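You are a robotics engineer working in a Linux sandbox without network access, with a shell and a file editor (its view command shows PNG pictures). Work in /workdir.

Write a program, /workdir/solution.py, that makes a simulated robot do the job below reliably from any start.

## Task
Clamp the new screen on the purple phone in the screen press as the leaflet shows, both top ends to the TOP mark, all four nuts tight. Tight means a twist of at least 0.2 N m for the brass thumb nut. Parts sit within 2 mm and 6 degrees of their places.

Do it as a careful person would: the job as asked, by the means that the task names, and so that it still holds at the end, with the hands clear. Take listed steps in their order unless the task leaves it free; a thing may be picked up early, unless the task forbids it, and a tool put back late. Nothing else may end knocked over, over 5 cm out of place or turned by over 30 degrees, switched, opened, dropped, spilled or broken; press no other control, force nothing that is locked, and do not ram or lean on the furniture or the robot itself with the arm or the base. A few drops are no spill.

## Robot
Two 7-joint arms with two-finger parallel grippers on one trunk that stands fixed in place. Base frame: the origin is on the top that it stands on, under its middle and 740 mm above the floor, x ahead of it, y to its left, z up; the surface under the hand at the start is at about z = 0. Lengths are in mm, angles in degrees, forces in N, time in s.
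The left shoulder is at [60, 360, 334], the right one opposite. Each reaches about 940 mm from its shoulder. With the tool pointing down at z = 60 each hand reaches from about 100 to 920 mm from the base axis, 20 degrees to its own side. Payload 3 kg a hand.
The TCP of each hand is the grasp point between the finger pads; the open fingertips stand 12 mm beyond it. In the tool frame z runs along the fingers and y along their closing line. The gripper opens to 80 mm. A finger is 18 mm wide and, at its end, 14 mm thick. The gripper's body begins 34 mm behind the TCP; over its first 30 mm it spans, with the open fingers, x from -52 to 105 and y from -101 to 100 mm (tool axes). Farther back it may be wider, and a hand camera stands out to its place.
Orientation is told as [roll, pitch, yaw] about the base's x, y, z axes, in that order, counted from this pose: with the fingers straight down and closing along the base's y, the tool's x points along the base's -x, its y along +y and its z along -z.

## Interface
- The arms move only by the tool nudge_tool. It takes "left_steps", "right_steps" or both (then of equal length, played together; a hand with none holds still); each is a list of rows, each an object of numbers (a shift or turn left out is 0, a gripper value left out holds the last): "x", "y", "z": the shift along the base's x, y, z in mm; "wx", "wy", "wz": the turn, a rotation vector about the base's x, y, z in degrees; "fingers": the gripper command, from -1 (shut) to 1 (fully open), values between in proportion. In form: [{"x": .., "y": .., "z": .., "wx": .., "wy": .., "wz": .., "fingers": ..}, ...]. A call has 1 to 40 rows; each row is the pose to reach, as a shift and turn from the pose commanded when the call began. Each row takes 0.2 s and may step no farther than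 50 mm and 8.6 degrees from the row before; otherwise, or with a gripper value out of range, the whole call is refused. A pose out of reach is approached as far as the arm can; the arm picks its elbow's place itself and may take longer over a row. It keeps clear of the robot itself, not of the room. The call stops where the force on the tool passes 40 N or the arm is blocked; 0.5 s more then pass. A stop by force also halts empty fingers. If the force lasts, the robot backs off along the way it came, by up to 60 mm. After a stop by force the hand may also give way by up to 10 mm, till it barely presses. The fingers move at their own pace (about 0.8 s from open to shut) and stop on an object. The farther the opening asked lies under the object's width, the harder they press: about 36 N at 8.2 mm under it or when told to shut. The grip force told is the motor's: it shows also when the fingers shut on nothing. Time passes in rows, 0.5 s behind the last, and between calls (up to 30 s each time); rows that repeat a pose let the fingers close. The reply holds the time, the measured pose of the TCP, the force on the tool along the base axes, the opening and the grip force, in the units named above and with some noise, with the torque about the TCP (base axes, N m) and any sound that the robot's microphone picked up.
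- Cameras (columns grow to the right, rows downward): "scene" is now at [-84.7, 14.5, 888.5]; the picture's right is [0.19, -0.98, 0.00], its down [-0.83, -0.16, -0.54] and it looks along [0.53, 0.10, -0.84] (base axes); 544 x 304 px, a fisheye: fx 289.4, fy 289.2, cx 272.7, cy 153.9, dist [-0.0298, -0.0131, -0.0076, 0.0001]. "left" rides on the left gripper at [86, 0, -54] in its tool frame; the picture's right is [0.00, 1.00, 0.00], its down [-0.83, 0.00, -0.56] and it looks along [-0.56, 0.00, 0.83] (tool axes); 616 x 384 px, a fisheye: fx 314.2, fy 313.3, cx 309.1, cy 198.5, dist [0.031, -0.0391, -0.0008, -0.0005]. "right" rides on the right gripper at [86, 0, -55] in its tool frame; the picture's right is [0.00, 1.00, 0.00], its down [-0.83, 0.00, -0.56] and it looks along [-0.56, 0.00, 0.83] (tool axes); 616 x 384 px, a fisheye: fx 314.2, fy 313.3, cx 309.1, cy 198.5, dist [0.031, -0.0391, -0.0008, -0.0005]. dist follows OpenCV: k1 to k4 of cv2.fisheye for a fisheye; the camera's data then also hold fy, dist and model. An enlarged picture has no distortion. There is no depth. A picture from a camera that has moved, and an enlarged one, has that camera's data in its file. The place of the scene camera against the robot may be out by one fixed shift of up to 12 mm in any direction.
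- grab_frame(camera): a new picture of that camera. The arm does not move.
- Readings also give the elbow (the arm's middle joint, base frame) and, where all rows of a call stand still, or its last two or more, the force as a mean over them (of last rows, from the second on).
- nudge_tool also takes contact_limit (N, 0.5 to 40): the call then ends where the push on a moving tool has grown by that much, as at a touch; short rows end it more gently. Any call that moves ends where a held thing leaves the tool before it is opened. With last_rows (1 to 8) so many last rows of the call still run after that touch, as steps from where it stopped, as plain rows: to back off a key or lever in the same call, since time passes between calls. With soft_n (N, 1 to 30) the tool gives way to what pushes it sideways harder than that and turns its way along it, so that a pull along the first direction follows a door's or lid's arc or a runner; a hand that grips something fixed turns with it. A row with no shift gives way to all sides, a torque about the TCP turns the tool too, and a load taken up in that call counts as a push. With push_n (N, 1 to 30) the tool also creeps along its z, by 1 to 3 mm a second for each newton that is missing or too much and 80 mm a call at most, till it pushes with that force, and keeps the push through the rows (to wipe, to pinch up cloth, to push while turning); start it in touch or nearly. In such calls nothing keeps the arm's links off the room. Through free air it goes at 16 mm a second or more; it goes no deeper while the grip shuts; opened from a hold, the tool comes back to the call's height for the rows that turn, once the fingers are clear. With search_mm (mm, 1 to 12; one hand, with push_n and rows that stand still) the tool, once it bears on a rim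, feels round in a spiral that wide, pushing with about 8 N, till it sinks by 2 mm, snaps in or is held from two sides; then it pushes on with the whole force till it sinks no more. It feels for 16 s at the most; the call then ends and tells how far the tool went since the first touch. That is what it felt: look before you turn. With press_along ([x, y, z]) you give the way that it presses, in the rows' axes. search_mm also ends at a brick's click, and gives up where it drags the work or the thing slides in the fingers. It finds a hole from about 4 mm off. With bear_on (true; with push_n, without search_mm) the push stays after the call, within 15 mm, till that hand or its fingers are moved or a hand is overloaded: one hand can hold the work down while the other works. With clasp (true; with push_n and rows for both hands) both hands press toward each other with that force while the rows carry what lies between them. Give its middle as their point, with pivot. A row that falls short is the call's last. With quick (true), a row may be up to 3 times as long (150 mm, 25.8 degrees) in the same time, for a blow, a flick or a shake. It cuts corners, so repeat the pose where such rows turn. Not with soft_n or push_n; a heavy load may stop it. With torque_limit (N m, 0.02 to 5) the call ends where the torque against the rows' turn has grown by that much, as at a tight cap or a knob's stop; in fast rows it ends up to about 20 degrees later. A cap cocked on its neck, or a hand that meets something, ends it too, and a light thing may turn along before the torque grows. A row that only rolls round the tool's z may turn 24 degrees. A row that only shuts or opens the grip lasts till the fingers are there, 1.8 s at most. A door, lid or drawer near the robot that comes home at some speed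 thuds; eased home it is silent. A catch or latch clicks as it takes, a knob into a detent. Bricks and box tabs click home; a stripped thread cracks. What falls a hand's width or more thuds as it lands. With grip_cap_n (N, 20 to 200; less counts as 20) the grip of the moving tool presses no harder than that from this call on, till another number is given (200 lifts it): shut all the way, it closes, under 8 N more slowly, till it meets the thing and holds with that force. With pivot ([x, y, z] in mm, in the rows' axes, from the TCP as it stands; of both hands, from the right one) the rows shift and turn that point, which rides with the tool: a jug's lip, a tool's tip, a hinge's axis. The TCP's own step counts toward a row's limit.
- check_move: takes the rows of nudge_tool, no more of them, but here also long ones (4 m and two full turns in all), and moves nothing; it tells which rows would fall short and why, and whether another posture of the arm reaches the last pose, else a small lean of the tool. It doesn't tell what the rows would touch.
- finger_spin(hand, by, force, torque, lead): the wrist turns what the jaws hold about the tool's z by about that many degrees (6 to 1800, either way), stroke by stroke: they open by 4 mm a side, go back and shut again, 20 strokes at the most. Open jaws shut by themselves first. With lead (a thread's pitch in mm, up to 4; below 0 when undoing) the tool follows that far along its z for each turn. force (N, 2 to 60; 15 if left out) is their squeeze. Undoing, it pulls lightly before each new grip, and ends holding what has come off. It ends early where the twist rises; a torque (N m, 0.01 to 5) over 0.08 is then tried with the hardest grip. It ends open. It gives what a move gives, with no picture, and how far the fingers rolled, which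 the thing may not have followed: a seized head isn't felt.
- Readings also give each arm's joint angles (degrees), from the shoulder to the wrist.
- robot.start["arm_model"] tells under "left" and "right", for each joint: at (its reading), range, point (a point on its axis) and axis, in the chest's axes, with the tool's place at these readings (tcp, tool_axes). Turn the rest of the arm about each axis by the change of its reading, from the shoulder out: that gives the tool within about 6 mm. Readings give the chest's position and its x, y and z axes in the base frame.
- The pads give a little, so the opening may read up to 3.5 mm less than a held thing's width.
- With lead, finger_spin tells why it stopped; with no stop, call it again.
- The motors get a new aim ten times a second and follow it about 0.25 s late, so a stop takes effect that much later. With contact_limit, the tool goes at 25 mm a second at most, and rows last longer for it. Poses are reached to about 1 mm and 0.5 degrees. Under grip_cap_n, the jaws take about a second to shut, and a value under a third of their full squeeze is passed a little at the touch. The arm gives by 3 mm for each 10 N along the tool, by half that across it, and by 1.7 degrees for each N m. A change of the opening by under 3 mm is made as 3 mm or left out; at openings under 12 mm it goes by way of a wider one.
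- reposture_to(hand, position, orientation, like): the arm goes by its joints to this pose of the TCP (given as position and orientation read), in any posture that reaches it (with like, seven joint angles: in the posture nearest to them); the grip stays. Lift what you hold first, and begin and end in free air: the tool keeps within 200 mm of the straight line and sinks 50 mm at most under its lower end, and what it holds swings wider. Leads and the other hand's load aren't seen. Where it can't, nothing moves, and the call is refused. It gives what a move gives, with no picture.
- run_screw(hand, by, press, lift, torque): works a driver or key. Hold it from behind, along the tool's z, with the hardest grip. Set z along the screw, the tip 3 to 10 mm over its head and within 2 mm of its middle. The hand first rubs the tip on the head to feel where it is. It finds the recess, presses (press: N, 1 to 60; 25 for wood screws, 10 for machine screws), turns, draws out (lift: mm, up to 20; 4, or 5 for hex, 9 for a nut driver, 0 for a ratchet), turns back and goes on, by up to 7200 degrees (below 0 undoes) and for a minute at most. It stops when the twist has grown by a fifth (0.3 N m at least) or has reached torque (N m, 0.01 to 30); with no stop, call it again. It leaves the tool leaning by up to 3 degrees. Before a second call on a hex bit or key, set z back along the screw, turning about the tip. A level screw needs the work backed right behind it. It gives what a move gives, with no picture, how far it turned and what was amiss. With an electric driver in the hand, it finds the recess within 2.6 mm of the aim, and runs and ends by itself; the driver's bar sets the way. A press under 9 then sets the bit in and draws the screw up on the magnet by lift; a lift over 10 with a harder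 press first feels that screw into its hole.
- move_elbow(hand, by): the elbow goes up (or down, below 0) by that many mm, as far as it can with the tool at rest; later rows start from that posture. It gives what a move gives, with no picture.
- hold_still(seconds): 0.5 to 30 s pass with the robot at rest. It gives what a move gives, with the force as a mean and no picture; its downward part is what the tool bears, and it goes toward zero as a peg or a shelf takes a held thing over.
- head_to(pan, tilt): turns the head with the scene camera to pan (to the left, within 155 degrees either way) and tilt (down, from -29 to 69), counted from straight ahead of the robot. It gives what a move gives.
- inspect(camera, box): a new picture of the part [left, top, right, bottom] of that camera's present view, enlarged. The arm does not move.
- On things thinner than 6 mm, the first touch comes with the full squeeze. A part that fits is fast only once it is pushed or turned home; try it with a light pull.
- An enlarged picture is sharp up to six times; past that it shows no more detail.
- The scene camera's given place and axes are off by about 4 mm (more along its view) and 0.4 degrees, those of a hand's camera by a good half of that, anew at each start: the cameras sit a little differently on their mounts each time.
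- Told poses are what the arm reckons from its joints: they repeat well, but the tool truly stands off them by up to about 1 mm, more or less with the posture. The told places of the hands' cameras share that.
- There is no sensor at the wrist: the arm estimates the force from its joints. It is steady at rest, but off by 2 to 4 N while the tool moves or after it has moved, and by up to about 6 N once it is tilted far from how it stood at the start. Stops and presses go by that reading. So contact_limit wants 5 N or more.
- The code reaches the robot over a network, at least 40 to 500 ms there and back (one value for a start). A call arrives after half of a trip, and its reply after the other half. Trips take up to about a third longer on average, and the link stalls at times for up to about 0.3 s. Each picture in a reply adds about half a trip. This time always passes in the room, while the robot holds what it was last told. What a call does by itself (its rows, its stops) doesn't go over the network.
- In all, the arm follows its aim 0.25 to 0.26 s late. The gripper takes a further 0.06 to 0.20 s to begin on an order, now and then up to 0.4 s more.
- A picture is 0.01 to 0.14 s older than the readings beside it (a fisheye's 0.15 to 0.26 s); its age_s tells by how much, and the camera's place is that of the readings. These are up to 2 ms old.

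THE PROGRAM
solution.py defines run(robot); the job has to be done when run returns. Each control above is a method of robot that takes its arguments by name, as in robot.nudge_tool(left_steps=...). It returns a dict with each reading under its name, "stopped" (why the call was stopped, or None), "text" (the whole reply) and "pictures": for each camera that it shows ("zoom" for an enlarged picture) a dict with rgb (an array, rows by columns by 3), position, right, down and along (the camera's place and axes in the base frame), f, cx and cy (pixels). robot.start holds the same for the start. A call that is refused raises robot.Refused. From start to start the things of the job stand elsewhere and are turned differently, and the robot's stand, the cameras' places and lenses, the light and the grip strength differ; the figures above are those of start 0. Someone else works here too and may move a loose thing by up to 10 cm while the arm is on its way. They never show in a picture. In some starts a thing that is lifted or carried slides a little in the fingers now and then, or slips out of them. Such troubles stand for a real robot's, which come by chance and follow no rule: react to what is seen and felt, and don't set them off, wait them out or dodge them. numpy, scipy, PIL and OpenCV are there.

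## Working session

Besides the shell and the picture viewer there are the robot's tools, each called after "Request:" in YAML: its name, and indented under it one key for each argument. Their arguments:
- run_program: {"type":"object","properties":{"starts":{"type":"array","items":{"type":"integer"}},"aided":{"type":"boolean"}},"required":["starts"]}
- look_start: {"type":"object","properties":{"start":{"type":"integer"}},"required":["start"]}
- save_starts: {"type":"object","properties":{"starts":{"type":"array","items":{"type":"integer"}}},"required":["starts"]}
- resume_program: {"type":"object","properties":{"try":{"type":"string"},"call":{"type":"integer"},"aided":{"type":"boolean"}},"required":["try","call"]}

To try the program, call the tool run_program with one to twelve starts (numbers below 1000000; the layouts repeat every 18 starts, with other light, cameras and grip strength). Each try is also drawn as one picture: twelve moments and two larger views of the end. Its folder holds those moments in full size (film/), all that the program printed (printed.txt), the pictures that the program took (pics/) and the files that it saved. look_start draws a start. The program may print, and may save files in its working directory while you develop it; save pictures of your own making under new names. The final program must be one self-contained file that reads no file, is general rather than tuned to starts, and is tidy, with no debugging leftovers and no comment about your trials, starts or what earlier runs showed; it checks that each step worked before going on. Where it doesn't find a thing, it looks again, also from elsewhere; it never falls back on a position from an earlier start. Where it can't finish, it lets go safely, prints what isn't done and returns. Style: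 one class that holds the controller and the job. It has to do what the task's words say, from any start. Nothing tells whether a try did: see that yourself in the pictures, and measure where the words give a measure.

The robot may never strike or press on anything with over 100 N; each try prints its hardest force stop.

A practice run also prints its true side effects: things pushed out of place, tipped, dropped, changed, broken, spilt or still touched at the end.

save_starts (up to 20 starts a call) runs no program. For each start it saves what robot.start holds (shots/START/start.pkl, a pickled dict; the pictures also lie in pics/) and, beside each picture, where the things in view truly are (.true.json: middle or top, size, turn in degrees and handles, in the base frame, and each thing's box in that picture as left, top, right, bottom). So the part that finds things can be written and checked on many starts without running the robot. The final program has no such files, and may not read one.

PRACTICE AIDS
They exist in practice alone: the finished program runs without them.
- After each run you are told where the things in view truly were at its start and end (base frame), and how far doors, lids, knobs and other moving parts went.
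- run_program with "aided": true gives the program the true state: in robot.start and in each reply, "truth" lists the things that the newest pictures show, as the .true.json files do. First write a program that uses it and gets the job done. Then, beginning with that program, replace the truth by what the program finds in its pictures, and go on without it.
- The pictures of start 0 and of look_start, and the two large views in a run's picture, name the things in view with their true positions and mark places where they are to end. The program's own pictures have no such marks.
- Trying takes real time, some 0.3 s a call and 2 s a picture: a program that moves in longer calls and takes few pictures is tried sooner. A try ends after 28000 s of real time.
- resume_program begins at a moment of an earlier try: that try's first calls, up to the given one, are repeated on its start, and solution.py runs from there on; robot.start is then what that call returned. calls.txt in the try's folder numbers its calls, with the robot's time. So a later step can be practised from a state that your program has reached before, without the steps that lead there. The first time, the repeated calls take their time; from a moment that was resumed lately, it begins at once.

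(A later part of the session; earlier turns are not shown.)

```bash
cd /workdir && sed -n 800,1179p job.py
```

```text
                break
        self.held, self.grasp = part, inverse(part.pose) @ self.tool()
        self.check_grip()
        over_studs = BED_TOP + STUD_TOP + 8 - height_span(part.kind, part.pose)[0]
        rise = max(top + 10, over_studs * self.at_press(part, SIZE[part.kind][0] / 3))
        out = moved(pose, self.way_out())
        self.play(self.between(pose, out, 10) + self.between(out, raised(out, rise - (out - pose)[2, 3]), 10))

    def way_out(self):
        """The first stretch of a lift: straight up, unless the held part would catch under one in the press."""
        def gap(way, solids):
            return min(clearance([moved(self.tool(), way * share) for share in (0.25, 0.5, 0.75, 1)], self.moving_balls(), solids), 3)

        over = [part_solid(part.kind, part.pose) for part in self.parts if part.seated and part.pose[2, 3] > self.held.pose[2, 3] + 5]
        leans = (25, 45, 65) if gap(30 * UP, over) < 1 else ()
        ways = [30 * (turn(z=yaw) @ turn(y=lean))[:3, 2] for lean in leans for yaw in range(0, 360, 30)]
        return max([30 * UP, *ways], key=lambda way: gap(way, self.things()) + way[2] / 20)

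    def drag_out(self, part):
        """Draws a part that the fingers cannot get round toward the open, with the shut fingertips pressed on it."""
        kind, solids, body = part.kind, self.obstacles(part), part_balls(part.kind, raised(part.pose, 1.5))
        flat = moved(levelled(part.pose), UP * (self.underside(part) + SIZE[kind][2] / 2 + 3 - part.pose[2, 3]))
        grasps = [grasp for cost, grasp in self.grasps(kind, (0,), (0,)) if cost == 0][:12:2]

        def merit(way):
            spot = moved(flat, way)
            room = max(self.room_for(kind, grasp, spot, solids) for grasp in grasps)
            strain = min(self.strain(hand, spot @ grasp) for hand in HANDS for grasp in grasps)
            jam = min(clearance([shift(*way * share) for share in np.linspace(0.1, 1, 10)], body, solids), 0)
            tried = sum(angle(way, old) < 40 for old in self.dragged)
            return min(room, 2.5) - 4 * max(strain - 0.8, 0) + 2 * jam - np.linalg.norm(way) / 30 - 6 * tried

        ways = [turn(z=direction)[:3, 0] * length for direction in range(0, 360, 15) for length in (14, 28, 50)]
        holds = [(0, 5), (0, 13)] if kind in ROUND else [(0, 5), (40, 5), (-40, 5)]
        for way, (along, ahead) in itertools.product(sorted(ways, key=merit, reverse=True)[:24], holds):
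            spot = apply(part.pose, (along, 0, 0)) + ahead * unit(way)
            spot[2] = (body[:, 2] + body[:, 3])[np.linalg.norm((body[:, :3] - spot)[:, :2], axis=1) < 14].max() - 1.5
            steps = [shift(*way * share) for share in np.linspace(0, 1, int(np.linalg.norm(way) / 2))]
            for pitch, yaw in itertools.product((0, 25, -25) if ahead < 9 else (0,), range(0, 360, 15)):
                pose = tool_pose(spot, yaw, pitch) @ shift(9 * np.sign(pitch), 0, -TIP)
                path = [raised(pose, 20)] + [step @ pose for step in steps[::3]]
                if (max(self.strain(self.hand, on_way) for on_way in path[::2]) < 0.9 and clearance(path, hand_balls(0), solids) > 1
                        and self.try_travel(raised(pose, 55), 0, [raised(pose, 22)])):
                    self.dragged.append(way)
                    self.feel_down(raised(pose, -8), 1.5, 6)
                    self.follow([step @ self.aim[self.hand] for step in steps], push_n=7, press_along=[0, 0, -1])
                    self.aim[self.hand], part.pose = self.tool(), moved(part.pose, way / 2)
                    return self.back_out()
        raise RuntimeError('there is no way to take the ' + kind)

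    def grips(self):
        return -5 < self.opening() - grip_width(self.held.kind, self.grasp) < 2

    def check_grip(self):
        if not self.grips():
            raise RuntimeError('the %s is not in the fingers' % self.held.kind)

    def sight_in_hand(self, camera):
        """Measures how the held part sits in the fingers."""
        kind, frame = {'pad': 'squeezed pad'}.get(self.held.kind, self.held.kind), self.tool() @ DOWN
        camera, fingers = posed(camera, inverse(frame) @ camera.pose), finger_solids(DOWN, self.opening())
        expected, rolls = DOWN @ inverse(self.grasp), (0, -8, 8) if kind == 'washer' else (0,)  # only a washer may sit askew
        poses = [moved(expected, UP * z, (roll, pitch, 0))
                 for z, pitch, roll in itertools.product((3, 0, -2, -4, -6, -8), (0, -4, 4, -9, 9, -16, 16), rolls)]
        pose, score = fit([camera], kind, expected, 2, (4, 2, 3, .2, .4 if kind in ROUND else 3, 1), fingers)
        slid, better = locate(camera, kind, poses, 12, (4, 2, 3, max(1, *rolls), 6, 1), fingers, 6)
        if max(score, better) < SEEN:
            raise RuntimeError('the %s is not to be seen in the fingers' % kind)
        if better > score + 0.08:
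            pose = moved(slid, rotation=-rotation_between(expected, slid) * (1, 0, 0))
        if kind in ROUND:  # its distance is the least sure: within that doubt it is taken not to have slid sideways
            sight = unit(place_of(pose) - place_of(camera.pose))
            pose = moved(pose, sight * np.clip((expected[0, 3] - pose[0, 3]) / sight[0], -2.5, 2.5))
        self.grasp = inverse(pose) @ DOWN

    def look_ahead(self):
        """A picture of what lies at the fingers and before them."""
        return self.zoom(self.hand, apply(self.tool(), (0, 0, 25)), 110)

    def sight_press(self, camera, reach=30):
        """The press, as this picture shows it; where it has moved, the records follow."""
        known, hiding = self.press_seen_by[self.hand], finger_solids(self.tool(), self.opening())
        hiding += [part_solid(part.kind, self.tool() @ inverse(self.grasp) if part is self.held else part.pose)
                   for part in self.parts if not part.seated]
        for model in ['press'] + ['loaded press'] * (not self.wanted('bar')):
            press, score = fit([camera], model, known, 2.5, (1.5, 1.5, 1, .2, .2, .4), hiding + self.seated_solids())
            if score > 0.6:
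                break
        else:
            poses = [moved(known, rotation=UP * yaw) for yaw in np.arange(-10, 11) * reach / 30]
            found, _ = locate(camera, model, poses, reach, (5, 5, 1, .2, .2, 2), hiding)
            loads = [(found @ inverse(known) @ pose, *shape) for pose, *shape in self.seated_solids()]
            press, score = max((press, score), fit([camera], model, found, 2, (2, 2, 1, .2, .2, 1), hiding + loads),
                               key=lambda result: result[1])
        if score < 0.4:
            self.press_lost = True
            raise RuntimeError('the press is not where it was')
        self.press_lost = False
        change = moved(levelled(press), UP * (known - press)[2, 3]) @ inverse(known)
        if np.abs(change @ known @ shift(52, 38) - known @ shift(52, 38))[:2, 3].max() > 1.5 or np.abs(press - known)[:2, 3].max() > 1.5:
            self.press = change @ self.press
            self.press_seen_by = {hand: change @ pose for hand, pose in self.press_seen_by.items()}
            for part in self.parts:
                part.pose = change @ part.pose if part.seated else part.pose
        return press

    def seat_part(self, seat):
        """Lowers the held part to its seat."""
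        kind = self.held.kind
        underside = seat[2, 3] - SIZE[kind][2] / 2
        entry = max((STUD_TOP if kind in BORE else GUIDE_TOP) - underside, 0)
        goal = self.press_seen_by[self.hand] @ seat @ self.grasp
        above = raised(goal, STUD_TOP + 12 - underside)
        self.travel(above, then=self.between(above, raised(goal, entry + 12), 10), bound_for=goal)
        for _ in range(4):
            self.check_grip()
            camera = self.look_ahead()
            self.sight_in_hand(camera if kind not in ROUND else self.zoom(self.hand, apply(self.tool(), (0, 0, 10)), 30))
            target = self.sight_press(camera) @ seat
            self.unsure = True
            self.check_washer(camera, target)
            self.glide(raised(target @ self.grasp, entry + 12))
            if self.lower(target):
                return
            self.glide(raised(self.aim[self.hand], (target @ self.grasp - self.tool())[2, 3] + entry + 12), 10)
        raise RuntimeError('the %s does not go down to its seat' % kind)

    def check_washer(self, camera, target):
        """Before a nut covers a washer: makes sure that no mishap has taken that off its stud."""
        hiding = [*finger_solids(self.tool(), self.opening()), *press_solids(self.press)[1:],
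                  part_solid(self.held.kind, self.tool() @ inverse(self.grasp))]
        for part in self.parts:
            if part.kind == 'washer' and part.seated and part.score < 1 and np.linalg.norm((part.pose - target)[:2, 3]) < 10:
                pose, score = fit([camera], 'washer', raised(target, (part.pose - target)[2, 3]), 1.5, (1, 1, 1, .1, .1, .1), hiding)
                if score * min(1, 0.3 + colour_share(camera, 'washer', pose, hiding)) < 0.4:
                    self.forget(part)
                    raise RuntimeError('a washer is not to be seen on its stud')

    def lower(self, target):
        """Feels the held part down to its seat; returns whether it is home."""
        kind, goal = self.held.kind, target @ self.grasp
        home = goal[2, 3] + max(overhang(kind, self.grasp, target), 0)  # the fingertips may land first
        for attempt in range(4):
            self.feel_down(moved(goal, UP * (home - goal[2, 3] - 1.5)), 1.5, 12 if attempt else 8)
            self.check_grip()
            gap = self.tool()[2, 3] - home
            rise = self.rise_of_top_end() if kind in MARKINGS else 0
            if abs(rise) > 2:  # that end is caught on the guides
                goal = moved(goal, -np.sign(rise) * 1.1 * target[:3, 0] * (attempt % 2 == 0))
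                self.play([moved(goal, UP * (self.tool()[2, 3] - goal[2, 3] + 2))])
                continue
            if gap < (1.6 if kind in BORE else 2.5):
                return True
            self.follow([self.aim[self.hand]], push_n=8, search_mm=3 if kind in BORE else 2, press_along=[0, 0, -1])
            self.aim[self.hand] = self.tool()
            goal = moved(goal, (*(self.tool() - goal)[:2, 3], 0))
            if kind in BORE and self.tool()[2, 3] < home + 2.3:
                return True
            if self.tool()[2, 3] > home + gap - 1.5:
                break
        return False

    def rise_of_top_end(self):
        """How much higher the held part's top end is than its other end."""
        self.sight_in_hand(self.zoom(self.hand, apply(self.tool(), (0, 0, 12)), 110))
        return (self.tool() @ inverse(self.grasp))[2, 0] * SIZE[self.held.kind][0]

    def set_down(self, target):
        goal = target @ self.grasp
        top = TRAVEL_FLOOR + 10
        self.travel(raised(goal, top), then=self.between(raised(goal, top), raised(goal, 14), 10), bound_for=goal)
        self.feel_down(raised(goal, -1), 1.5, 6)
        self.let_go()

    def let_go(self):
        self.set_fingers(grip_width(self.held.kind, self.grasp) + 2 * JAW_GAP)
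        self.held.pose, self.held = self.tool() @ inverse(self.grasp), None
        self.back_out()

    def back_out(self):
        clear = backed(self.aim[self.hand], 25)
        self.play(self.between(self.aim[self.hand], clear, 7) + self.between(clear, raised(clear, max(95 - clear[2, 3], 1)), 15))

    def unwind(self):
        """Rolls the open hand back from near the end of the wrist's range."""
        excess = HANDS[self.hand] * (self.joints()[6] + 45)
        if abs(excess) > 90:
            self.play([self.aim[self.hand] @ turn(z=roll) for roll in np.linspace(0, 0.6 * excess, 14)[1:]])

    def spin(self, seat, height):
        """Turns the nut between the fingers, which stands that high over its seat; returns whether it has become tight."""
        for _ in range(6):
            if not self.held:
                place = apply(self.sight_press(self.look_ahead()) @ seat, (0, 0, height + NUT_GRIP))
                self.feel_down(tool_pose(place, yaw_and_lean(self.tool())[0]), 2)
            self.held = None
            reply = self.call('finger_spin', hand=self.hand, by=720, force=15, torque=TORQUE, lead=PITCH)
            self.aim[self.hand] = self.tool()
            if self.opening() < SIZE['nut'][0] + 2 * JAW_GAP:
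                self.set_fingers(SIZE['nut'][0] + 3 * JAW_GAP)
            self.unwind()
            height = max(height - reply.get('fingers rolled', 0) / 360 * PITCH, 0)
            if reply['stopped']:
                break
        self.back_out()
        return 'torque asked' in (reply['stopped'] or '')

    def sight_seat(self, kind, seat, others, aside=0):
        """How a part lies against its seat (None where there is none), past the other seated parts."""
        like = moved(self.tool(), rotation=UP * aside)
        camera = self.look_at(place_of(self.press @ seat), 85 if kind in ROUND else 115, 110, like)
        target = self.sight_press(camera) @ seat
        if kind in ROUND:
            camera = self.zoom(self.hand, place_of(target), 50)
        hiding = press_solids(self.press)[1:] + [part_solid(part.kind, part.pose) for part in others]
        pose, score = max((fit([camera], kind, raised(target, z), 2.5, (2, 2, 2, 3, 3, 3), hiding)
                           for z in ((0, 3, 6) if kind == 'nut' else (0,))), key=lambda result: result[1])
        if score * min(1, 0.3 + colour_share(camera, kind, pose, hiding)) > SURE:
            return inverse(target) @ top_end_first(camera, kind, pose)

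    def confirm(self, kind, seat, aside=0):
        """Looks whether a part sits in a seat, and enters it in the list if so."""
        error = self.sight_seat(kind, seat, [part for part in self.parts if part.seated], aside)
        if error is None or angle(error[:3, 2], UP) > 5 or abs(heading(error[:3, 0])) > 3.5:
            return False
        if np.linalg.norm(error[:2, 3]) > (1.4 if kind == 'pad' else 2.5) or abs(error[2, 3] - 0.25) > 2.75 + THREAD_RUN * (kind == 'nut'):
            return False
        pose = self.press @ seat
        self.parts = [part for part in self.parts if part.kind != kind or np.linalg.norm((part.pose - pose)[:2, 3]) > 13]
        self.parts.append(SimpleNamespace(kind=kind, pose=pose, score=1, seated=True, camera=None))
        self.unsure = False
        return True

    def fetch(self, kind, seat):
        """Picks up a part of a kind and returns the plan for it, or draws one into the open."""
        if not self.loose(kind):
            self.search(kind)
        parts = [part for part in self.loose(kind) if self.at_press(part, 15)] or self.loose(kind)
        plans = [plan for part in parts for plan in itertools.islice(self.direct_plans(part, seat), 1)]
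        plans = plans or [plan for part in parts for plan in itertools.islice(self.staging_plans(part), 1)]
        plan = min(plans, key=lambda plan: plan.cost - 3 * plan.part.score, default=None)
        part = plan.part if plan else max(parts, key=lambda part: part.score)
        hand = plan.hand if plan else self.easier_hand(place_of(part.pose) + 100 * UP)
        for _ in range(3):
            self.use_calibrated(hand)
            part = self.examine(part, plan.part.pose @ plan.grasp if plan else self.tool())
            plan = next((plan for plan in itertools.islice(self.plans_for(part, seat), 30)
                         if plan.hand != hand or self.feasible(plan)), None)
            if not plan:
                break
            if plan.hand == hand:
                self.pick(plan)
                return plan
            hand = plan.hand
        self.snags, self.barred = [], {hand: [] for hand in HANDS}
        self.drag_out(part)

    def install(self, kind, seat):
        """Takes a part one stage on toward its seat."""
        if self.unsure and self.hand and self.confirm(kind, seat, 90):
            return
        self.unsure = False
        plan = self.fetch(kind, seat)
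        if plan and not plan.direct:
            self.set_down(plan.target)
        elif plan:
            seat = inverse(self.press) @ plan.target
            self.seat_part(raised(seat, THREAD_RUN * (kind == 'nut')))
            if kind == 'nut' and plan.grasp[2, 2] < -0.98:
                plan.part.pose = plan.target
                self.spin(seat, THREAD_RUN)
            else:
                self.let_go()
            if not self.confirm(kind, seat):
                raise RuntimeError('the %s is not seen to sit in its place' % kind)

    def is_taken(self, seat):
        return any(part.seated and np.linalg.norm(place_of(part.pose - self.press @ seat)) < 2 for part in self.parts)

    def fill(self, seat):
        """Works on the first step of the leaflet that is open; returns whether the seat is taken now."""
        self.install(*next(step for step in STEPS if not self.is_taken(step[1])))
        return self.is_taken(seat)

    def tighten(self, seat):
        """Tries a nut once more; returns whether it is down and tight."""
        place = place_of(self.press @ seat)
        others = [part for part in self.parts if part.seated and np.linalg.norm(place_of(part.pose) - place) > 1]
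        self.use_calibrated(self.easier_hand(place + NUT_GRIP * UP, True))
        before = self.sight_seat('nut', seat, others)
        if before is None:
            raise RuntimeError('a nut is not to be seen on its stud')
        height = before[2, 3] * (before[2, 3] > 1.5)
        over = tool_pose(apply(self.press_seen_by[self.hand] @ seat, (0, 0, 30 + NUT_GRIP)))
        over = moved(over, rotation=UP * self.arm_bearing(self.hand, over)[1])
        self.travel(over, 40, [raised(over, -10)])
        return self.spin(seat, height) and height == 0

    def comb(self, camera, kind, centre, yaws):
        """Tries a kind of part at every spot round a place, where its colour may not tell it from what it lies on."""
        step, occluders = 28 if kind in ROUND else 50, self.occluders(True)
        for offset in sorted(itertools.product(range(-4, 5), range(-4, 5), [0]), key=np.linalg.norm):
            place = centre + step * np.array(offset)
            if len(self.loose(kind)) < self.wanted(kind) and distance(press_solids(self.press)[0], place * (1, 1, 0)) < 20:
                pose, score = find_part(camera, kind, place, step / 2 + 2, yaws, self.floors(kind, True, place), occluders)
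                if score > 0.75:
                    self.note(kind, pose, score, camera)

    def look_for(self, kind, place, yaws):
        """Looks from up to three sides for a part that is missing from the list."""
        place = np.r_[place[:2], self.floors(kind, True, place)[-1] + 5]
        for aside in (0, 120, 120):
            camera = self.look_at(place, 150, 150, moved(self.tool(), rotation=UP * aside))
            self.take_stock(camera, place, 190)
            self.comb(camera, kind, place, yaws)
            if len(self.loose(kind)) == self.wanted(kind):
                break

    def recover(self):
        """Empties the hand after a mishap and brings it up."""
        if self.hand is None:
            return
        self.aim[self.hand], dropped = self.tool(), None
        for part in self.parts:
            part.score *= 0.95
        if self.held and not self.grips():
            dropped, self.held, self.barred[self.hand] = self.held, None, []
            dropped.pose = self.tool() @ inverse(self.grasp)
            self.set_fingers(self.opening() + 2 * JAW_GAP)
        start = self.tool()
        for clear in (raised(start, max(125 - start[2, 3], 5)), backed(start, 50), moved(start, (30, 0, 50))):
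            if self.in_reach(self.between(start, clear, 8)):
                self.glide(clear, 8)
                break
        if not any(map(self.in_reach, itertools.islice(self.routes(self.gate()), 3))):  # the arm has wound itself up
            self.follow(self.between(self.tool(), raised(self.tool(), max(250 - self.tool()[2, 3], 1)), 10))
            self.repose(self.gate(), AT_EASE)
        if dropped:
            self.unsure |= self.at_press(dropped, 20)
            self.forget(dropped)
            self.look_for(dropped.kind, place_of(dropped.pose), heading(dropped.pose[:3, 0]) + np.arange(-30, 31, 5))
        elif self.held:
            plans = self.plans(self.held, [(0, self.grasp, self.resting_places(self.held))], hands=[self.hand])
            plan = next(filter(self.feasible, itertools.islice(plans, 10)), None)
            self.set_down(plan.target if plan else self.held.pose)
        if self.press_lost:
            self.sight_press(self.look_at(place_of(self.press), 200, 200), 110)

    def persist(self, action, *arguments):
        """Repeats an action till it reports success; returns whether it did."""
        troubled, self.troubles = False, 0
        for _ in range(TRIES):
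            try:
                if troubled:
                    self.recover()
                troubled = False
                if action(*arguments):
                    return True
            except (RuntimeError, ValueError, self.robot.Refused) as trouble:
                print(trouble)
                troubled, self.troubles = True, self.troubles + 1
        return False

    def agenda(self):
        return ([('find the press and the parts', self.get_bearings)]
                + [('fit the ' + kind, self.fill, seat) for kind, seat in STEPS]
                + [('tighten the nut', self.tighten, seat) for kind, seat in STEPS if kind == 'nut'])

    def run(self):
        agenda = self.agenda()
        while agenda and self.persist(*agenda[0][1:]):
            agenda.pop(0)
        for action in [self.recover] * bool(agenda) + [self.park]:
            self.persist(lambda: action() or True)
        undone = ['%s (%d)' % (task, len(list(items))) for task, items in itertools.groupby(item[0] for item in agenda)]
        print('Not done: ' + ', '.join(undone) if undone else 'The screen is clamped and all four nuts are tight.')


def run(robot):
    ScreenClamping(robot).run()
```

```bash
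cd /workdir && cat vis.py
```

```text
from geo import *
# -------------------------------------------------------------------------------------------- vision


def make_camera(picture):
    """A picture with its lens and its pose (x right, y down, z along the view)."""
    pose = pose_of(picture['position'], [picture[axis] for axis in ('right', 'down', 'along')])
    return SimpleNamespace(pose=pose, focus=np.array([picture['f'], picture.get('fy', picture['f'])]),
                           centre=np.array([picture['cx'], picture['cy']]), fisheye=picture.get('dist'),
                           image=cv2.GaussianBlur(np.asarray(picture['rgb'], np.float32), (0, 0), 0.8))


def posed(camera, pose):
    return SimpleNamespace(**{**vars(camera), 'pose': pose})


def project(camera, points):
    local = (np.asarray(points, float) - camera.pose[:3, 3]) @ camera.pose[:3, :3]
    if camera.fisheye is None:
        scale = 1 / np.maximum(local[..., 2], 1e-3)
    else:
        radius = np.hypot(local[..., 0], local[..., 1])
        theta = np.arctan2(radius, local[..., 2])
        scale = theta * np.polyval(np.r_[camera.fisheye[::-1], 1], np.minimum(theta, 1.3) ** 2) / np.maximum(radius, 1e-9)
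    return local[..., :2] * scale[..., None] * camera.focus + camera.centre


def in_picture(camera, pixels, margin=2):
    return ((pixels >= margin) & (pixels <= np.array(camera.image.shape[1::-1]) - 1 - margin)).all(-1)


def in_view(camera, place, occluders):
    return in_picture(camera, project(camera, place), 40) and not hidden(place[None], place_of(camera.pose), occluders)[0]


def sample(camera, pixels):
    pixels = pixels.astype(np.float32)
    return cv2.remap(camera.image, pixels[..., 0], pixels[..., 1], cv2.INTER_LINEAR, borderMode=cv2.BORDER_REPLICATE)


def drop_to(eye, points, z):
    """Where the lines of sight through the points meet the height z."""
    return eye + (points - eye) * ((z - eye[2]) / (points[..., 2:] - eye[2]))


def top_view(camera, centre, half, step):
    """The picture laid onto the level plane through centre: rows along x, columns along y."""
    i, j = np.ceil(np.asarray(half) / step * np.ones(2)).astype(int)
    xs, ys = np.meshgrid(np.arange(-i, i + 1) * step, np.arange(-j, j + 1) * step, indexing='ij')
    points = np.stack([xs, ys, np.zeros_like(xs)], -1) + centre
    pixels = project(camera, points)
    blur = 0.35 * step * camera.focus[0] / np.linalg.norm(camera.pose[:3, 3] - centre)
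    if blur > 0.8:
        camera = SimpleNamespace(image=cv2.GaussianBlur(camera.image, (0, 0), blur))
    return sample(camera, pixels), points, in_picture(camera, pixels)


def colour_mask(colour, image):
    red, green, blue = np.moveaxis(image + 3, -1, 0)
    if colour == 'red':
        return (red > 1.6 * green) & (red > 1.55 * blue) & (blue > 0.6 * green)
    if colour == 'yellow':
        return ((blue < 0.46 * green) | (green > 225) & (blue < 0.8 * green)) & (red < 1.75 * green) & (red > 0.9 * green)
    if colour == 'purple':
        return (blue > 1.35 * green) & (red > 1.08 * green)
    if colour == 'green':
        return (green > 1.4 * red) & (green > 1.12 * blue)
    return np.max([red, green, blue], 0) < 1.42 * np.min([red, green, blue], 0)


COLOUR = {'phone': 'purple', 'screen': 'grey', 'pad': 'yellow', 'bar': 'red', 'sleeve': 'grey', 'washer': 'grey',
          'nut': 'yellow', 'squeezed pad': 'yellow'}
SEEN, SURE = 0.5, 0.66  # the least score of a fit that counts, and of one that is acted on
NEAR, FAR = (10, 10, 3, 6, 6, 5), (10, 10, 2, 1, 1, 5)  # how freely a resting part is fitted, from a hand and from the head
YAWS = np.arange(-5, 6, 2.5)


# An edge model has a row for each sample: its point, its tangent, and the normals of the wall and the cap that meet there.
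def line(start, end, count, wall=(0, 0, 0), cap=UP):
    start, end = np.array(start, float), np.array(end, float)
    points = start + (np.arange(count)[:, None] + 0.5) / count * (end - start)
    return np.stack(np.broadcast_arrays(points, unit(end - start), np.array(wall, float), np.array(cap, float)), 1)


def circle(radius, z, count, cap=1, wall=1, x=0., y=0.):
    around = (np.arange(count) + 0.5) * 2 * np.pi / count
    out = np.stack([np.cos(around), np.sin(around), np.zeros(count)], 1)
    return np.stack(np.broadcast_arrays(out * radius + (x, y, z), np.cross(UP, out), out * wall, UP * cap), 1)


def rectangle(half_x, half_y, z, corner, counts, cap=1, middle=(0, 0)):
    x, y = half_x - corner, half_y - corner
    edges = np.concatenate([edge for s in (-1, 1) for edge in (
        line((-x, s * half_y, z), (x, s * half_y, z), counts[0], (0, s, 0), UP * cap),
        line((s * half_x, -y, z), (s * half_x, y, z), counts[1], (s, 0, 0), UP * cap))])
    edges[:, 0, :2] += middle
    return edges


def edge_model(kind):
    """The sharp edges of a thing, and its cylinders (x, y, radius, lower z, upper z)."""
    if kind == 'leaflet':
        half, rise = LEAFLET_WIDTH / 2, 110 * np.array([np.cos(np.radians(LEAFLET_SLOPE)), 0, np.sin(np.radians(LEAFLET_SLOPE))])
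        return np.concatenate([line((0, -half, 0), (0, half, 0), 30)]
                              + [line((0, y, 0), rise + (0, y, 0), 18) for y in (-half, half)]), []
    if kind == 'press':
        edges = [rectangle(59, 26, 0, 2, (20, 10)), rectangle(94.5, 67.4, PLATE_TOP, 8, (16, 12))]
        for x, y in STUDS:
            i, j = np.sign(x), np.sign(y)
            edges += [circle(2, STUD_TOP, 8, x=x, y=y),
                      line((71.3 * i, 36.5 * j, GUIDE_TOP), (71.3 * i, 21.5 * j, GUIDE_TOP), 5, cap=(-i, 0, 0)),
                      line((70.5 * i, 37.2 * j, GUIDE_TOP), (55.5 * i, 37.2 * j, GUIDE_TOP), 5, cap=(0, -j, 0)),
                      line((71.3 * i, 36.5 * j, PLATE_TOP), (71.3 * i, 21.5 * j, PLATE_TOP), 5, cap=(i, 0, 0)),
                      line((70.5 * i, 37.2 * j, PLATE_TOP), (55.5 * i, 37.2 * j, PLATE_TOP), 5, cap=(0, j, 0))]
        return np.concatenate(edges), [(x, y, 2.97, 12, 41) for x, y in STUDS]
    if kind == 'loaded press':  # with its bars on
        (edges, cylinders), bar = edge_model('press'), edge_model('bar')[0] @ turn(z=-90)[:3, :3]
        return np.concatenate([edges] + [bar + np.outer((1, 0, 0, 0), (x, 0, PLATE_TOP + 27)) for x in (-38, 38)]), cylinders
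    length, width, height, corner = SIZE[kind]
    top = height / 2
    if kind in ROUND:
        radius = corner * {'nut': 0.98, 'sleeve': 1.005, 'washer': 0.995}[kind]
        bottom = top - NUT_HEAD if kind == 'nut' else -top
        edges = [circle(radius, top, 36), circle(radius, bottom, 36, -1),
                 circle(BORE[kind], top, 20, 1, 0), circle(BORE[kind], -top, 20, -1, 0)]
        edges += [circle(NUT_HUB, -top, 20, -1, 0)] * (kind == 'nut')
        return np.concatenate(edges), [] if kind == 'washer' else [(0, 0, radius, bottom, top)]
    rim = top - (kind == 'phone')  # the phone's edges are bevelled
    edges = [rectangle(length / 2, width / 2, rim * cap, corner + 1, (20, 8), cap) for cap in (1, -1)]
    edges += [rectangle(x, y, top, 1.5, (int(x / 3), int(y / 1.5)), middle=middle) for middle, x, y in MARKINGS.get(kind, ())]
    if kind == 'bar':
        edges += [circle(BORE[kind], top * cap, 12, cap, 0, x) for cap in (1, -1) for x in (-52, 52)]
    return np.concatenate(edges), []


EDGES = {kind: edge_model(kind) for kind in (*SIZE, 'press', 'loaded press', 'leaflet')}


def visible_edges(kind, pose, eye, occluders=()):
    """Points and tangents, in the thing's frame, of the edges that the eye sees."""
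    edges, cylinders = EDGES[kind]
    local_eye = apply(inverse(pose), eye)
    facing = np.einsum('nkj,nj->nk', edges[:, 2:], unit(local_eye - edges[:, 0]))
    seen = [edges[facing.max(1) > np.where(edges[:, 2].any(1), 0, 0.12)]]
    for x, y, radius, low, high in cylinders:
        toward = (local_eye - (x, y, 0)) * (1, 1, 0)
        if np.linalg.norm(toward) > 0.2 * np.linalg.norm(local_eye):
            lean = radius / np.linalg.norm(toward)
            for side in (-1, 1):
                foot = (x, y, 0) + radius * (lean * unit(toward) + side * np.sqrt(1 - lean ** 2) * np.cross(UP, unit(toward)))
                seen.append(line(foot + UP * low, foot + UP * high, 16 if kind == 'sleeve' else 8))
    seen = np.concatenate(seen)
    seen = seen[~hidden(apply(pose, seen[:, 0]), eye, occluders)]
    return seen[:, 0], seen[:, 1]


def match_edges(camera, pose, points, tangents, reach):
    """For each edge sample the picture's edge across it: pixel, normal and strength (0 where there is none)."""
    pixels = project(camera, apply(pose, points))
    along = unit(project(camera, apply(pose, points + 0.1 * tangents)) - pixels)
    normals = along[:, ::-1] * (-1, 1)
    offsets = np.arange(-np.ceil(reach) - 1, np.ceil(reach) + 1.1, 0.5)
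    across = pixels[:, None] + offsets[:, None] * normals[:, None]
    profile = np.mean([sample(camera, across + k * along[:, None]) for k in (-2, -1, 0, 1, 2)], 0)
    contrast = np.linalg.norm(profile[:, 4:] - profile[:, :-4], axis=2) / np.sqrt(profile[:, 2:-2].mean(2) + 10)
    before, here, after = contrast[:, :-2], contrast[:, 1:-1], contrast[:, 2:]
    nearness = np.exp(-(offsets[3:-3] / reach) ** 2 * 1.5)
    merit = np.where((here >= before) & (here > after) & (here > 0.35), here / (here + 1.2) * nearness, 0)
    rows, best = np.arange(len(points)), merit.argmax(1)
    before, here, after = before[rows, best], here[rows, best], after[rows, best]
    offset = offsets[best + 3] + 0.25 * (before - after) / np.minimum(before - 2 * here + after, -1e-6)
    strength = np.where((merit[rows, best] > 0) & in_picture(camera, pixels, 4), np.minimum(here / 1.0, 1), 0)
    return pixels + normals * np.clip(offset, -reach, reach)[:, None], normals, strength


def fit(cameras, kind, pose, reach, spread, occluders=()):
    """Draws a pose onto the edges in the pictures; returns it and the share of its edges that are there.

    reach is how far off the edges may be, spread how far the pose may be: along and about x, y and z.
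    """
    start, stiffness = pose, 1 / np.asarray(spread, float) ** 2
    scales = [camera.focus[0] / np.linalg.norm(place_of(camera.pose) - place_of(pose)) for camera in cameras]
    score = 0
    for share in (1, 0.7, 0.5, 0.3, 0.15, 0):
        if share in (1, 0.5, 0.15):
            models = [visible_edges(kind, pose, place_of(camera.pose), occluders) for camera in cameras]
        found = [(camera, points, max(2.5, share * reach * scale), *match_edges(camera, pose, points, tangents, max(2.5, share * reach * scale)))
                 for camera, scale, (points, tangents) in zip(cameras, scales, models) if len(points)]
        if not found:
            return start, 0

        def errors(trial):
            return np.concatenate([((project(c, apply(trial, p)) - q) * n).sum(1) for c, p, _, q, n, _ in found])

        strength = np.concatenate([f[5] for f in found])
        tolerance = np.concatenate([np.full(len(f[1]), f[2] / 3) for f in found])
        for _ in range(3):
            error = errors(pose)
            slope = np.stack([errors(moved(pose, d[:3], d[3:])) - error for d in np.eye(6) * 0.01], 1) / 0.01
            weight = strength / (1 + (error / tolerance) ** 2) / (2 * tolerance) ** 2
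            drift = np.r_[place_of(pose) - place_of(start), rotation_between(start, pose)]
            step = -np.linalg.solve(slope.T @ (slope * weight[:, None]) + np.diag(stiffness),
                                    slope.T @ (weight * error) + stiffness * drift)
            pose = moved(pose, step[:3], step[3:])
        framed = np.concatenate([in_picture(f[0], f[3], 4) for f in found])
        slack = np.concatenate([np.full(len(f[1]), max(1.0, 0.3 * scale)) for f, scale in zip(found, scales)])
        score = (strength * np.exp(-0.5 * (errors(pose) / slack) ** 2)).sum() / max(framed.sum(), 0.6 * len(framed), 25)
    return pose, float(score)


def slide_templates(camera, kind, poses, radius, step, occluders=()):
    """Slides each pose level through the picture, by up to radius; returns (merit, best place), the best first."""
    eye = place_of(camera.pose)
    centre = np.mean([place_of(pose) for pose in poses], 0)
    templates = []
    for pose in poses:
        points, tangents = visible_edges(kind, pose, eye, occluders)
        flat = drop_to(eye, apply(pose, points), centre[2])
        along = drop_to(eye, apply(pose, points + 0.1 * tangents), centre[2]) - flat
        bins = np.round(np.arctan2(along[:, 0], -along[:, 1]) / np.pi * 8).astype(int) % 8
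        templates.append((np.round((flat - centre)[:, :2] / step).astype(int), bins))
    slide = int(np.ceil(radius / step))
    half = min(max(np.abs(cells).max(initial=0) for cells, _ in templates), 300) + slide + 1
    image, _, valid = top_view(camera, centre, half * step, step)
    middle = image.shape[0] // 2
    image = np.sqrt(image + 10)
    by_x, by_y = cv2.Sobel(image, -1, 0, 1), cv2.Sobel(image, -1, 1, 0)
    total = np.sqrt((by_x ** 2 + by_y ** 2).sum(2)) + 1e-6
    response = []
    for direction in np.arange(8) * np.pi / 8:
        part = np.linalg.norm(by_x * np.cos(direction) + by_y * np.sin(direction), axis=2)
        edge = (part / total) ** 8 * total ** 2 / (total ** 2 + 2.5 ** 2) * valid
        response.append(cv2.GaussianBlur(cv2.dilate(edge.astype(np.float32), np.ones((3, 3))), (0, 0), 0.7))
    results = []
    for pose, (cells, bins) in zip(poses, templates):
        merit = np.zeros((2 * slide + 1,) * 2, np.float32)
        for (i, j), k in zip(cells + middle, bins):
            if slide <= min(i, j) and max(i, j) + slide < image.shape[0]:
                merit += response[k][i - slide:i + slide + 1, j - slide:j + slide + 1]
        best = np.array(np.unravel_index(merit.argmax(), merit.shape)) - slide
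        results.append((merit.max() / max(len(cells), 25), shift(*best * step * (eye[2] - pose[2, 3]) / (eye[2] - centre[2])) @ pose))
    return sorted(results, key=lambda result: -result[0])


def colour_share(camera, kind, pose, occluders=()):
    """How much of a part's upper side has the part's colours."""
    def share(colour, points, otherwise=0):
        points = apply(pose, list(points))
        pixels = project(camera, points)
        seen = in_picture(camera, pixels) & ~hidden(points, eye, occluders)
        return colour_mask(colour, sample(camera, pixels[None])[0])[seen].mean() if seen.any() else otherwise

    half, eye = np.array(SIZE[kind][:3]) / 2, place_of(camera.pose)
    ring = circle(1, 0, 24)[:, 0]
    if kind in ROUND:
        return share(COLOUR[kind], half * (0.75 * ring + UP * np.sign(apply(inverse(pose), eye)[2]) * (0.3 if kind == 'nut' else 0.6)))
    if kind == 'phone':
        return min(1, 2 * share('purple', itertools.product((-56, -53, 53, 56), np.linspace(-20, 20, 6), [3])))
    if kind == 'screen':
        label = share('green', itertools.product((43, 48, 53), np.linspace(-13, 13, 7), [1]), 1)
        return min(1, 4 * label) * share('grey', itertools.product((-61, -58, 58, 61), np.linspace(-20, 20, 6), [0]))
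    return share(COLOUR[kind], half * (ring * (0.7, 0.5, 0) + UP * 0.5 * np.sign(pose[2, 2])))


def stands_out(camera, kind, pose):
    """The share of its outline at which a sleeve is lighter, or a washer darker, than what lies round it."""
    pixels = project(camera, apply(pose, EDGES[kind][0][:, 0]))
    hull = cv2.convexHull(pixels.astype(np.float32))[:, 0]
    along = np.r_[0, np.cumsum(np.linalg.norm(np.roll(hull, -1, 0) - hull, axis=1))]
    outline = np.stack([np.interp(np.linspace(0, along[-1], 32, False), along, np.r_[c, c[0]]) for c in hull.T], 1)
    outward = (np.roll(outline, -1, 0) - np.roll(outline, 1, 0))[:, ::-1] * (0.7, -0.7)
    within, without = sample(camera, np.array([0.7 * outline + 0.3 * outline.mean(0), outline + outward]))
    if kind == 'washer':
        return np.mean(within.sum(1) < 0.65 * without.sum(1))
    return np.mean((within[:, 2] > 1.1 * without[:, 2]) | (within[:, 0] > 1.15 * without[:, 0]))


def locate(camera, kind, poses, radius, spread, occluders=(), tries=4):
    """The best fit of a thing near one of the given poses, and its score from 0 to 1."""
    pixel = np.linalg.norm(place_of(camera.pose) - place_of(poses[0])) / camera.focus[0]
    step = max(0.6 if kind in ROUND else 1.0, 0.8 * pixel) * (2 if kind == 'leaflet' else 1)
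    best = poses[0], 0
    for _, pose in slide_templates(camera, kind, poses, radius, step, occluders)[:tries]:
        pose, score = fit([camera], kind, top_end_first(camera, kind, pose), 2.5 * step, spread, occluders)
        if kind in COLOUR:
            score *= min(1, 0.3 + colour_share(camera, kind, pose, occluders))
        if kind in COLOUR and kind not in BORE:  # it cannot stand in something else
            score *= np.interp(clearance([pose], part_balls(kind, np.eye(4)), occluders), (-8, -2.5), (0.6, 1))
        if kind in ROUND and abs(pose[2, 2]) < 0.8:  # on its side it has few marks to be known by
            doubt = abs(unit(place_of(camera.pose - pose)) @ pose[:3, 2]) / 0.22 if kind == 'washer' else (score / 0.85) ** 2
            score *= min(1, doubt) * (1 if kind == 'nut' else min(1, 1.3 * stands_out(camera, kind, pose)))
        if score > best[1]:
            best = pose, score
        if score > 0.92:
            break
    return best


def resting_poses(kind, eye, place, floors, yaws=()):
    """The ways in which a part may rest on the floors, on the line of sight through place."""
    if kind in ROUND:
        leans = {'sleeve': [(90, 10, 180)], 'washer': [(15, 60, 360), (40, 30, 360), (65, 20, 360), (90, 15, 180)],
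                 'nut': [(20, 45, 360), (40, 30, 360), (90, 20, 360), (180, 360, 360)]}[kind]
        turns = [np.eye(4)] + [turn(z=yaw) @ turn(y=lean) for lean, step, end in leans for yaw in range(0, end, step)]
    else:
        other_way = {'bar': [turn(x=90)], 'pad': []}.get(kind, [turn(z=180)])
        turns = [turn(z=yaw) @ way for way in (np.eye(4), *other_way) for yaw in yaws]
    return [shift(*drop_to(eye, place, floor - height_span(kind, pose)[0])) @ pose
            for floor in floors for pose in turns if floor != RIB_TOP or pose[2, 2] > 0.9]


def leaning_poses(kind, eye, place, floors, yaws):
    """The ways in which a long part may lean on something, on the line of sight through place."""
    leans = [(0, y) for y in (-26, -16, -8, 8, 16, 26)] + [(x, 0) for x in (-48, -34, -18, 18, 34, 48)]
    turns = [turn(z=yaw + way) @ turn(x, y) for yaw in yaws for x, y in leans for way in ((0, 180) if kind in MARKINGS else (0,))]
    return [shift(*drop_to(eye, place, floor + 4 - height_span(kind, pose)[0])) @ pose for floor in floors for pose in turns]


def refit(camera, kind, pose, score, occluders):
    """A doubtful fit of a long part, tried anew from other heights and tilts for as long as that helps."""
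    while 0.4 < score < 0.88:
        place, tilts = place_of(pose), [np.zeros(3)] + [by * axis for by in (-12, -5, 5, 12) for axis in pose[:3, :2].T]
        poses = [moved(pose, drop_to(place_of(camera.pose), place, place[2] + z) - place, tilt) for z in range(-8, 13, 4) for tilt in tilts]
        other, better = locate(camera, kind, poses, 6, NEAR, occluders, 6)
        if better < score + 0.02:
            break
        pose, score = other, better
    return pose, score


def find_part(camera, kind, place, radius, yaws, floors, occluders):
    """The best fit of a resting part near a place, and its score."""
    eye = place_of(camera.pose)
    near = eye[2] < 500
    best = locate(camera, kind, resting_poses(kind, eye, place, floors, yaws), radius, NEAR if near else FAR, occluders)
    if near and kind not in ROUND and best[1] < 0.88:
        wider = np.arange(min(yaws) - 5, max(yaws) + 6, 5)
        leaning = locate(camera, kind, leaning_poses(kind, eye, place, {floors[0], floors[-1]}, wider), radius + 5, NEAR, occluders, 8)
        best = max((refit(camera, kind, *start, occluders) for start in (best, leaning)), key=lambda result: result[1])
    pose, score = best
    shown = len(visible_edges(kind, pose, eye, occluders)[0]) / len(visible_edges(kind, pose, eye)[0])
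    return pose, score * min(1, 0.25 + shown)


def patch_mask(kind, image, valid):
    """The cells of a top view that have the look of a kind of thing."""
    light, mask = image.mean(2), colour_mask(COLOUR.get(kind, 'grey'), image)
    usual = np.median(light[valid])
    if kind == 'sleeve':
        mask &= light > 1.25 * np.maximum(cv2.medianBlur(light.astype(np.uint8), 51), 0.8 * usual)
    elif kind in ('washer', 'screen', 'press'):
        mask = (light < 0.62 * usual) & (image.max(2) - image.min(2) < 0.25 * usual)
        mask = cv2.morphologyEx(mask.astype(np.uint8), cv2.MORPH_OPEN, np.ones((3, 3) if kind == 'washer' else (11, 11)))
    return cv2.morphologyEx((mask & valid).astype(np.uint8), cv2.MORPH_CLOSE, np.ones((3, 3)))


def paint(mask, corner, eye, solid, value):
    """Sets the cells of a top view (1 mm each, the first at corner) that a solid covers."""
    pose, half, _ = solid
    outline = apply(pose, (half + 2) * list(itertools.product((-1, 1), repeat=3)))
    if outline[:, 2].max() < eye[2] - 10:
        cells = np.round(drop_to(eye, outline, corner[2]) - corner)[:, 1::-1].astype(np.int32)
        cv2.fillConvexPoly(mask, cv2.convexHull(cells), value)


def detect(camera, kind, centre, half, floors=None, occluders=(), carriers=()):
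    """Every thing of a kind in a patch of the table, as (pose, score).

    floors tells what it may rest on at a place. It is not sought in front of occluders, apart from the carriers.
    """
    eye, found = place_of(camera.pose), []
    area = 6200 if kind == 'press' else SIZE[kind][0] * SIZE[kind][1]
    image, points, valid = top_view(camera, np.array([centre[0], centre[1], 14]), half, 1)
    if not valid.any():
        return found
    free = valid.astype(np.uint8)
    for solid, value in sorted([(s, 0) for s in occluders] + [(s, 1) for s in carriers], key=lambda item: top_of(item[0])):
        paint(free, points[0, 0], eye, solid, value)
    mask = patch_mask(kind, image, valid) & free
    for _ in range(15):
        _, labels, stats, _ = cv2.connectedComponentsWithStats(mask)
        sizes = stats[1:, cv2.CC_STAT_AREA] * (stats[1:, cv2.CC_STAT_AREA] < 4 * area)
        if sizes.max(initial=0) < 0.15 * area:
            break
        patch = labels == sizes.argmax() + 1
        middle, sides, yaw = cv2.minAreaRect(points[patch][:, :2].astype(np.float32))
        place = np.array([*middle, 14])
        yaws = yaw + 90 * (sides[1] > sides[0]) + YAWS
        if kind == 'press':
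            pose, score = locate(camera, kind, [shift(*place) @ turn(z=yaw) for yaw in yaws], 10, (20, 20, 20, .5, .5, 5))
        else:
            radius = 10 + abs(max(sides) - SIZE[kind][0]) / 2
            pose, score = find_part(camera, kind, place, radius, yaws, floors(place), occluders)
        if score > SEEN and in_picture(camera, project(camera, place_of(pose)), 15):
            found.append((pose, score))
            for solid in press_solids(pose) if kind == 'press' else [part_solid(kind, pose)]:
                paint(mask, points[0, 0], eye, solid, 0)
        if mask[patch].mean() > 0.9:
            mask[patch] = 0
    return found


def on_floor(camera, kind, pose, floors, slack):
    """A pose laid flat on the nearest floor, if it lies that close to it."""
    tilt = angle(pose[:3, 2], UP)
    rest = 90 * round(tilt / 90) * (kind in ('sleeve', 'nut'))
    flat = moved(pose, rotation=unit(np.cross(UP, pose[:3, 2])) * (rest - tilt)) if rest else levelled(pose)
    rise = min(np.array(floors) - height_span(kind, flat)[0], key=abs)
    if abs(rise) > slack or abs(tilt - rest) > slack + 0.5:
        return pose
    return moved(flat, drop_to(place_of(camera.pose), place_of(pose), pose[2, 3] + rise) - place_of(pose))


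def at_rest(camera, kind, pose, floors, solids):
    """A pose from a hand's camera, put down on the solids or the floors where it lies close to that."""
    if kind not in ROUND and pose[2, 2] > 0.85:
        propped = pose
        for _ in range(2):
            propped = settled(kind, moved(propped, drop_to(place_of(camera.pose), place_of(pose), propped[2, 3]) - place_of(propped)), solids)
        if angle(propped[:3, 2], UP) > 1 and angle(propped[:3, 2], pose[:3, 2]) < 4 and abs(propped - pose)[2, 3] < 6:
            return propped
    if kind == 'washer' and 0 < angle(pose[:3, 2], UP) < 15:  # a small tilt hardly shows in its outline
        flat, sure = fit([camera], kind, on_floor(camera, kind, levelled(pose), floors, 4), 1.5, (3, 3, .01, .01, .01, 1))
        if sure > fit([camera], kind, pose, 1, (.01,) * 6)[1] - 0.05:
            pose = flat
    return on_floor(camera, kind, pose, floors, 2.5)


def in_order(camera, kind, pose, sharp):
    """A fitted pose with its upper side up where both are alike, and its top end first."""
    if kind == 'nut' and sharp:  # only its hub tells which way round it lies
        other, score = fit([camera], kind, pose @ shift(z=SIZE[kind][2] - NUT_HEAD) @ turn(x=180), 2, NEAR)
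        pose = other if score > fit([camera], kind, pose, 2, NEAR)[1] + 0.03 else pose
    elif pose[2, 2] < 0:
        pose = pose @ turn(x=180)
    if kind in ROUND:
        tilt = angle(pose[:3, 2], UP)
        pose = shift(*pose[:3, 3]) @ turn(z=heading(pose[:3, 2])) @ turn(y=tilt * (tilt > 4))
    return top_end_first(camera, kind, pose)


def patch_colours(camera, pose, xs, ys, z):
    """The colours of a level rectangle in the frame of pose, as far as it is in the picture."""
    pixels = project(camera, apply(pose, list(itertools.product(np.arange(*xs, 0.5), np.arange(*ys, 0.5), [z]))))
    return sample(camera, pixels[None])[0][in_picture(camera, pixels)]


def top_end_first(camera, kind, pose):
    """The pose with its x toward the phone's green board or the screen's green label."""
    def green_share(way):
        colours = patch_colours(camera, way, (25, 58), (-22, 22), 1)
        return colour_mask('green', colours).sum() / max(len(colours), 1)

    return max((pose, pose @ turn(z=180)), key=green_share) if kind in MARKINGS else pose


def lettering(camera, press):
    """How much dark print the press's plate has where the TOP mark belongs."""
    light = patch_colours(camera, press, (74, 92), (-6, 6), PLATE_TOP).mean(1)
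    return 1 - np.percentile(light, 5) / np.median(light) if len(light) else 0


def hand_eye(cameras, presses, occluders):
    """The error of a hand camera's mount, and the press's pose, from its fits in pictures from several sides."""
    start = levelled(presses[0])
    start[:3, 3] = *np.mean([press[:2, 3] for press in presses], 0), BED_TOP
    # The unknowns: the mount's error, the press's shift and turn, and the arm's own small error at each picture.
    spread = np.r_[3, 3, 3, .25, .25, .25, 20, 20, 5, np.tile([.15, .15, .15, .03, .03, .03], len(cameras))]

    def unpack(x):
        error = shift(*x[:3]) @ turn(*x[3:6])
        views = [posed(camera, moved(camera.pose @ error, e[:3], e[3:])) for camera, e in zip(cameras, x[9:].reshape(-1, 6))]
        return error, moved(start, (*x[6:8], 0), UP * x[8]), views

    def residuals(x):
        _, press, views = unpack(x)
        misses = np.concatenate([((project(view, apply(press, points)) - pixels) * normals).sum(1) * strength
                                 for view, (points, pixels, normals, strength) in zip(views, matches)]) / tolerance
        return np.r_[np.sign(misses) * np.sqrt(np.log1p(misses ** 2)), x / spread]

    x, views = np.zeros(len(spread)), cameras
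    for tolerance in (10, 2, 0.7, 0.5):
        matches = []
        for view, press in zip(views, presses):
            points, tangents = visible_edges('press', press, place_of(view.pose), occluders)
            matches.append((points, *match_edges(view, press, points, tangents, max(2.5, min(2 * tolerance, 4)))))
        x = least_squares(residuals, x, max_nfev=25).x
        error, press, views = unpack(x)
        presses = [press] * len(views)
    return error, press
```

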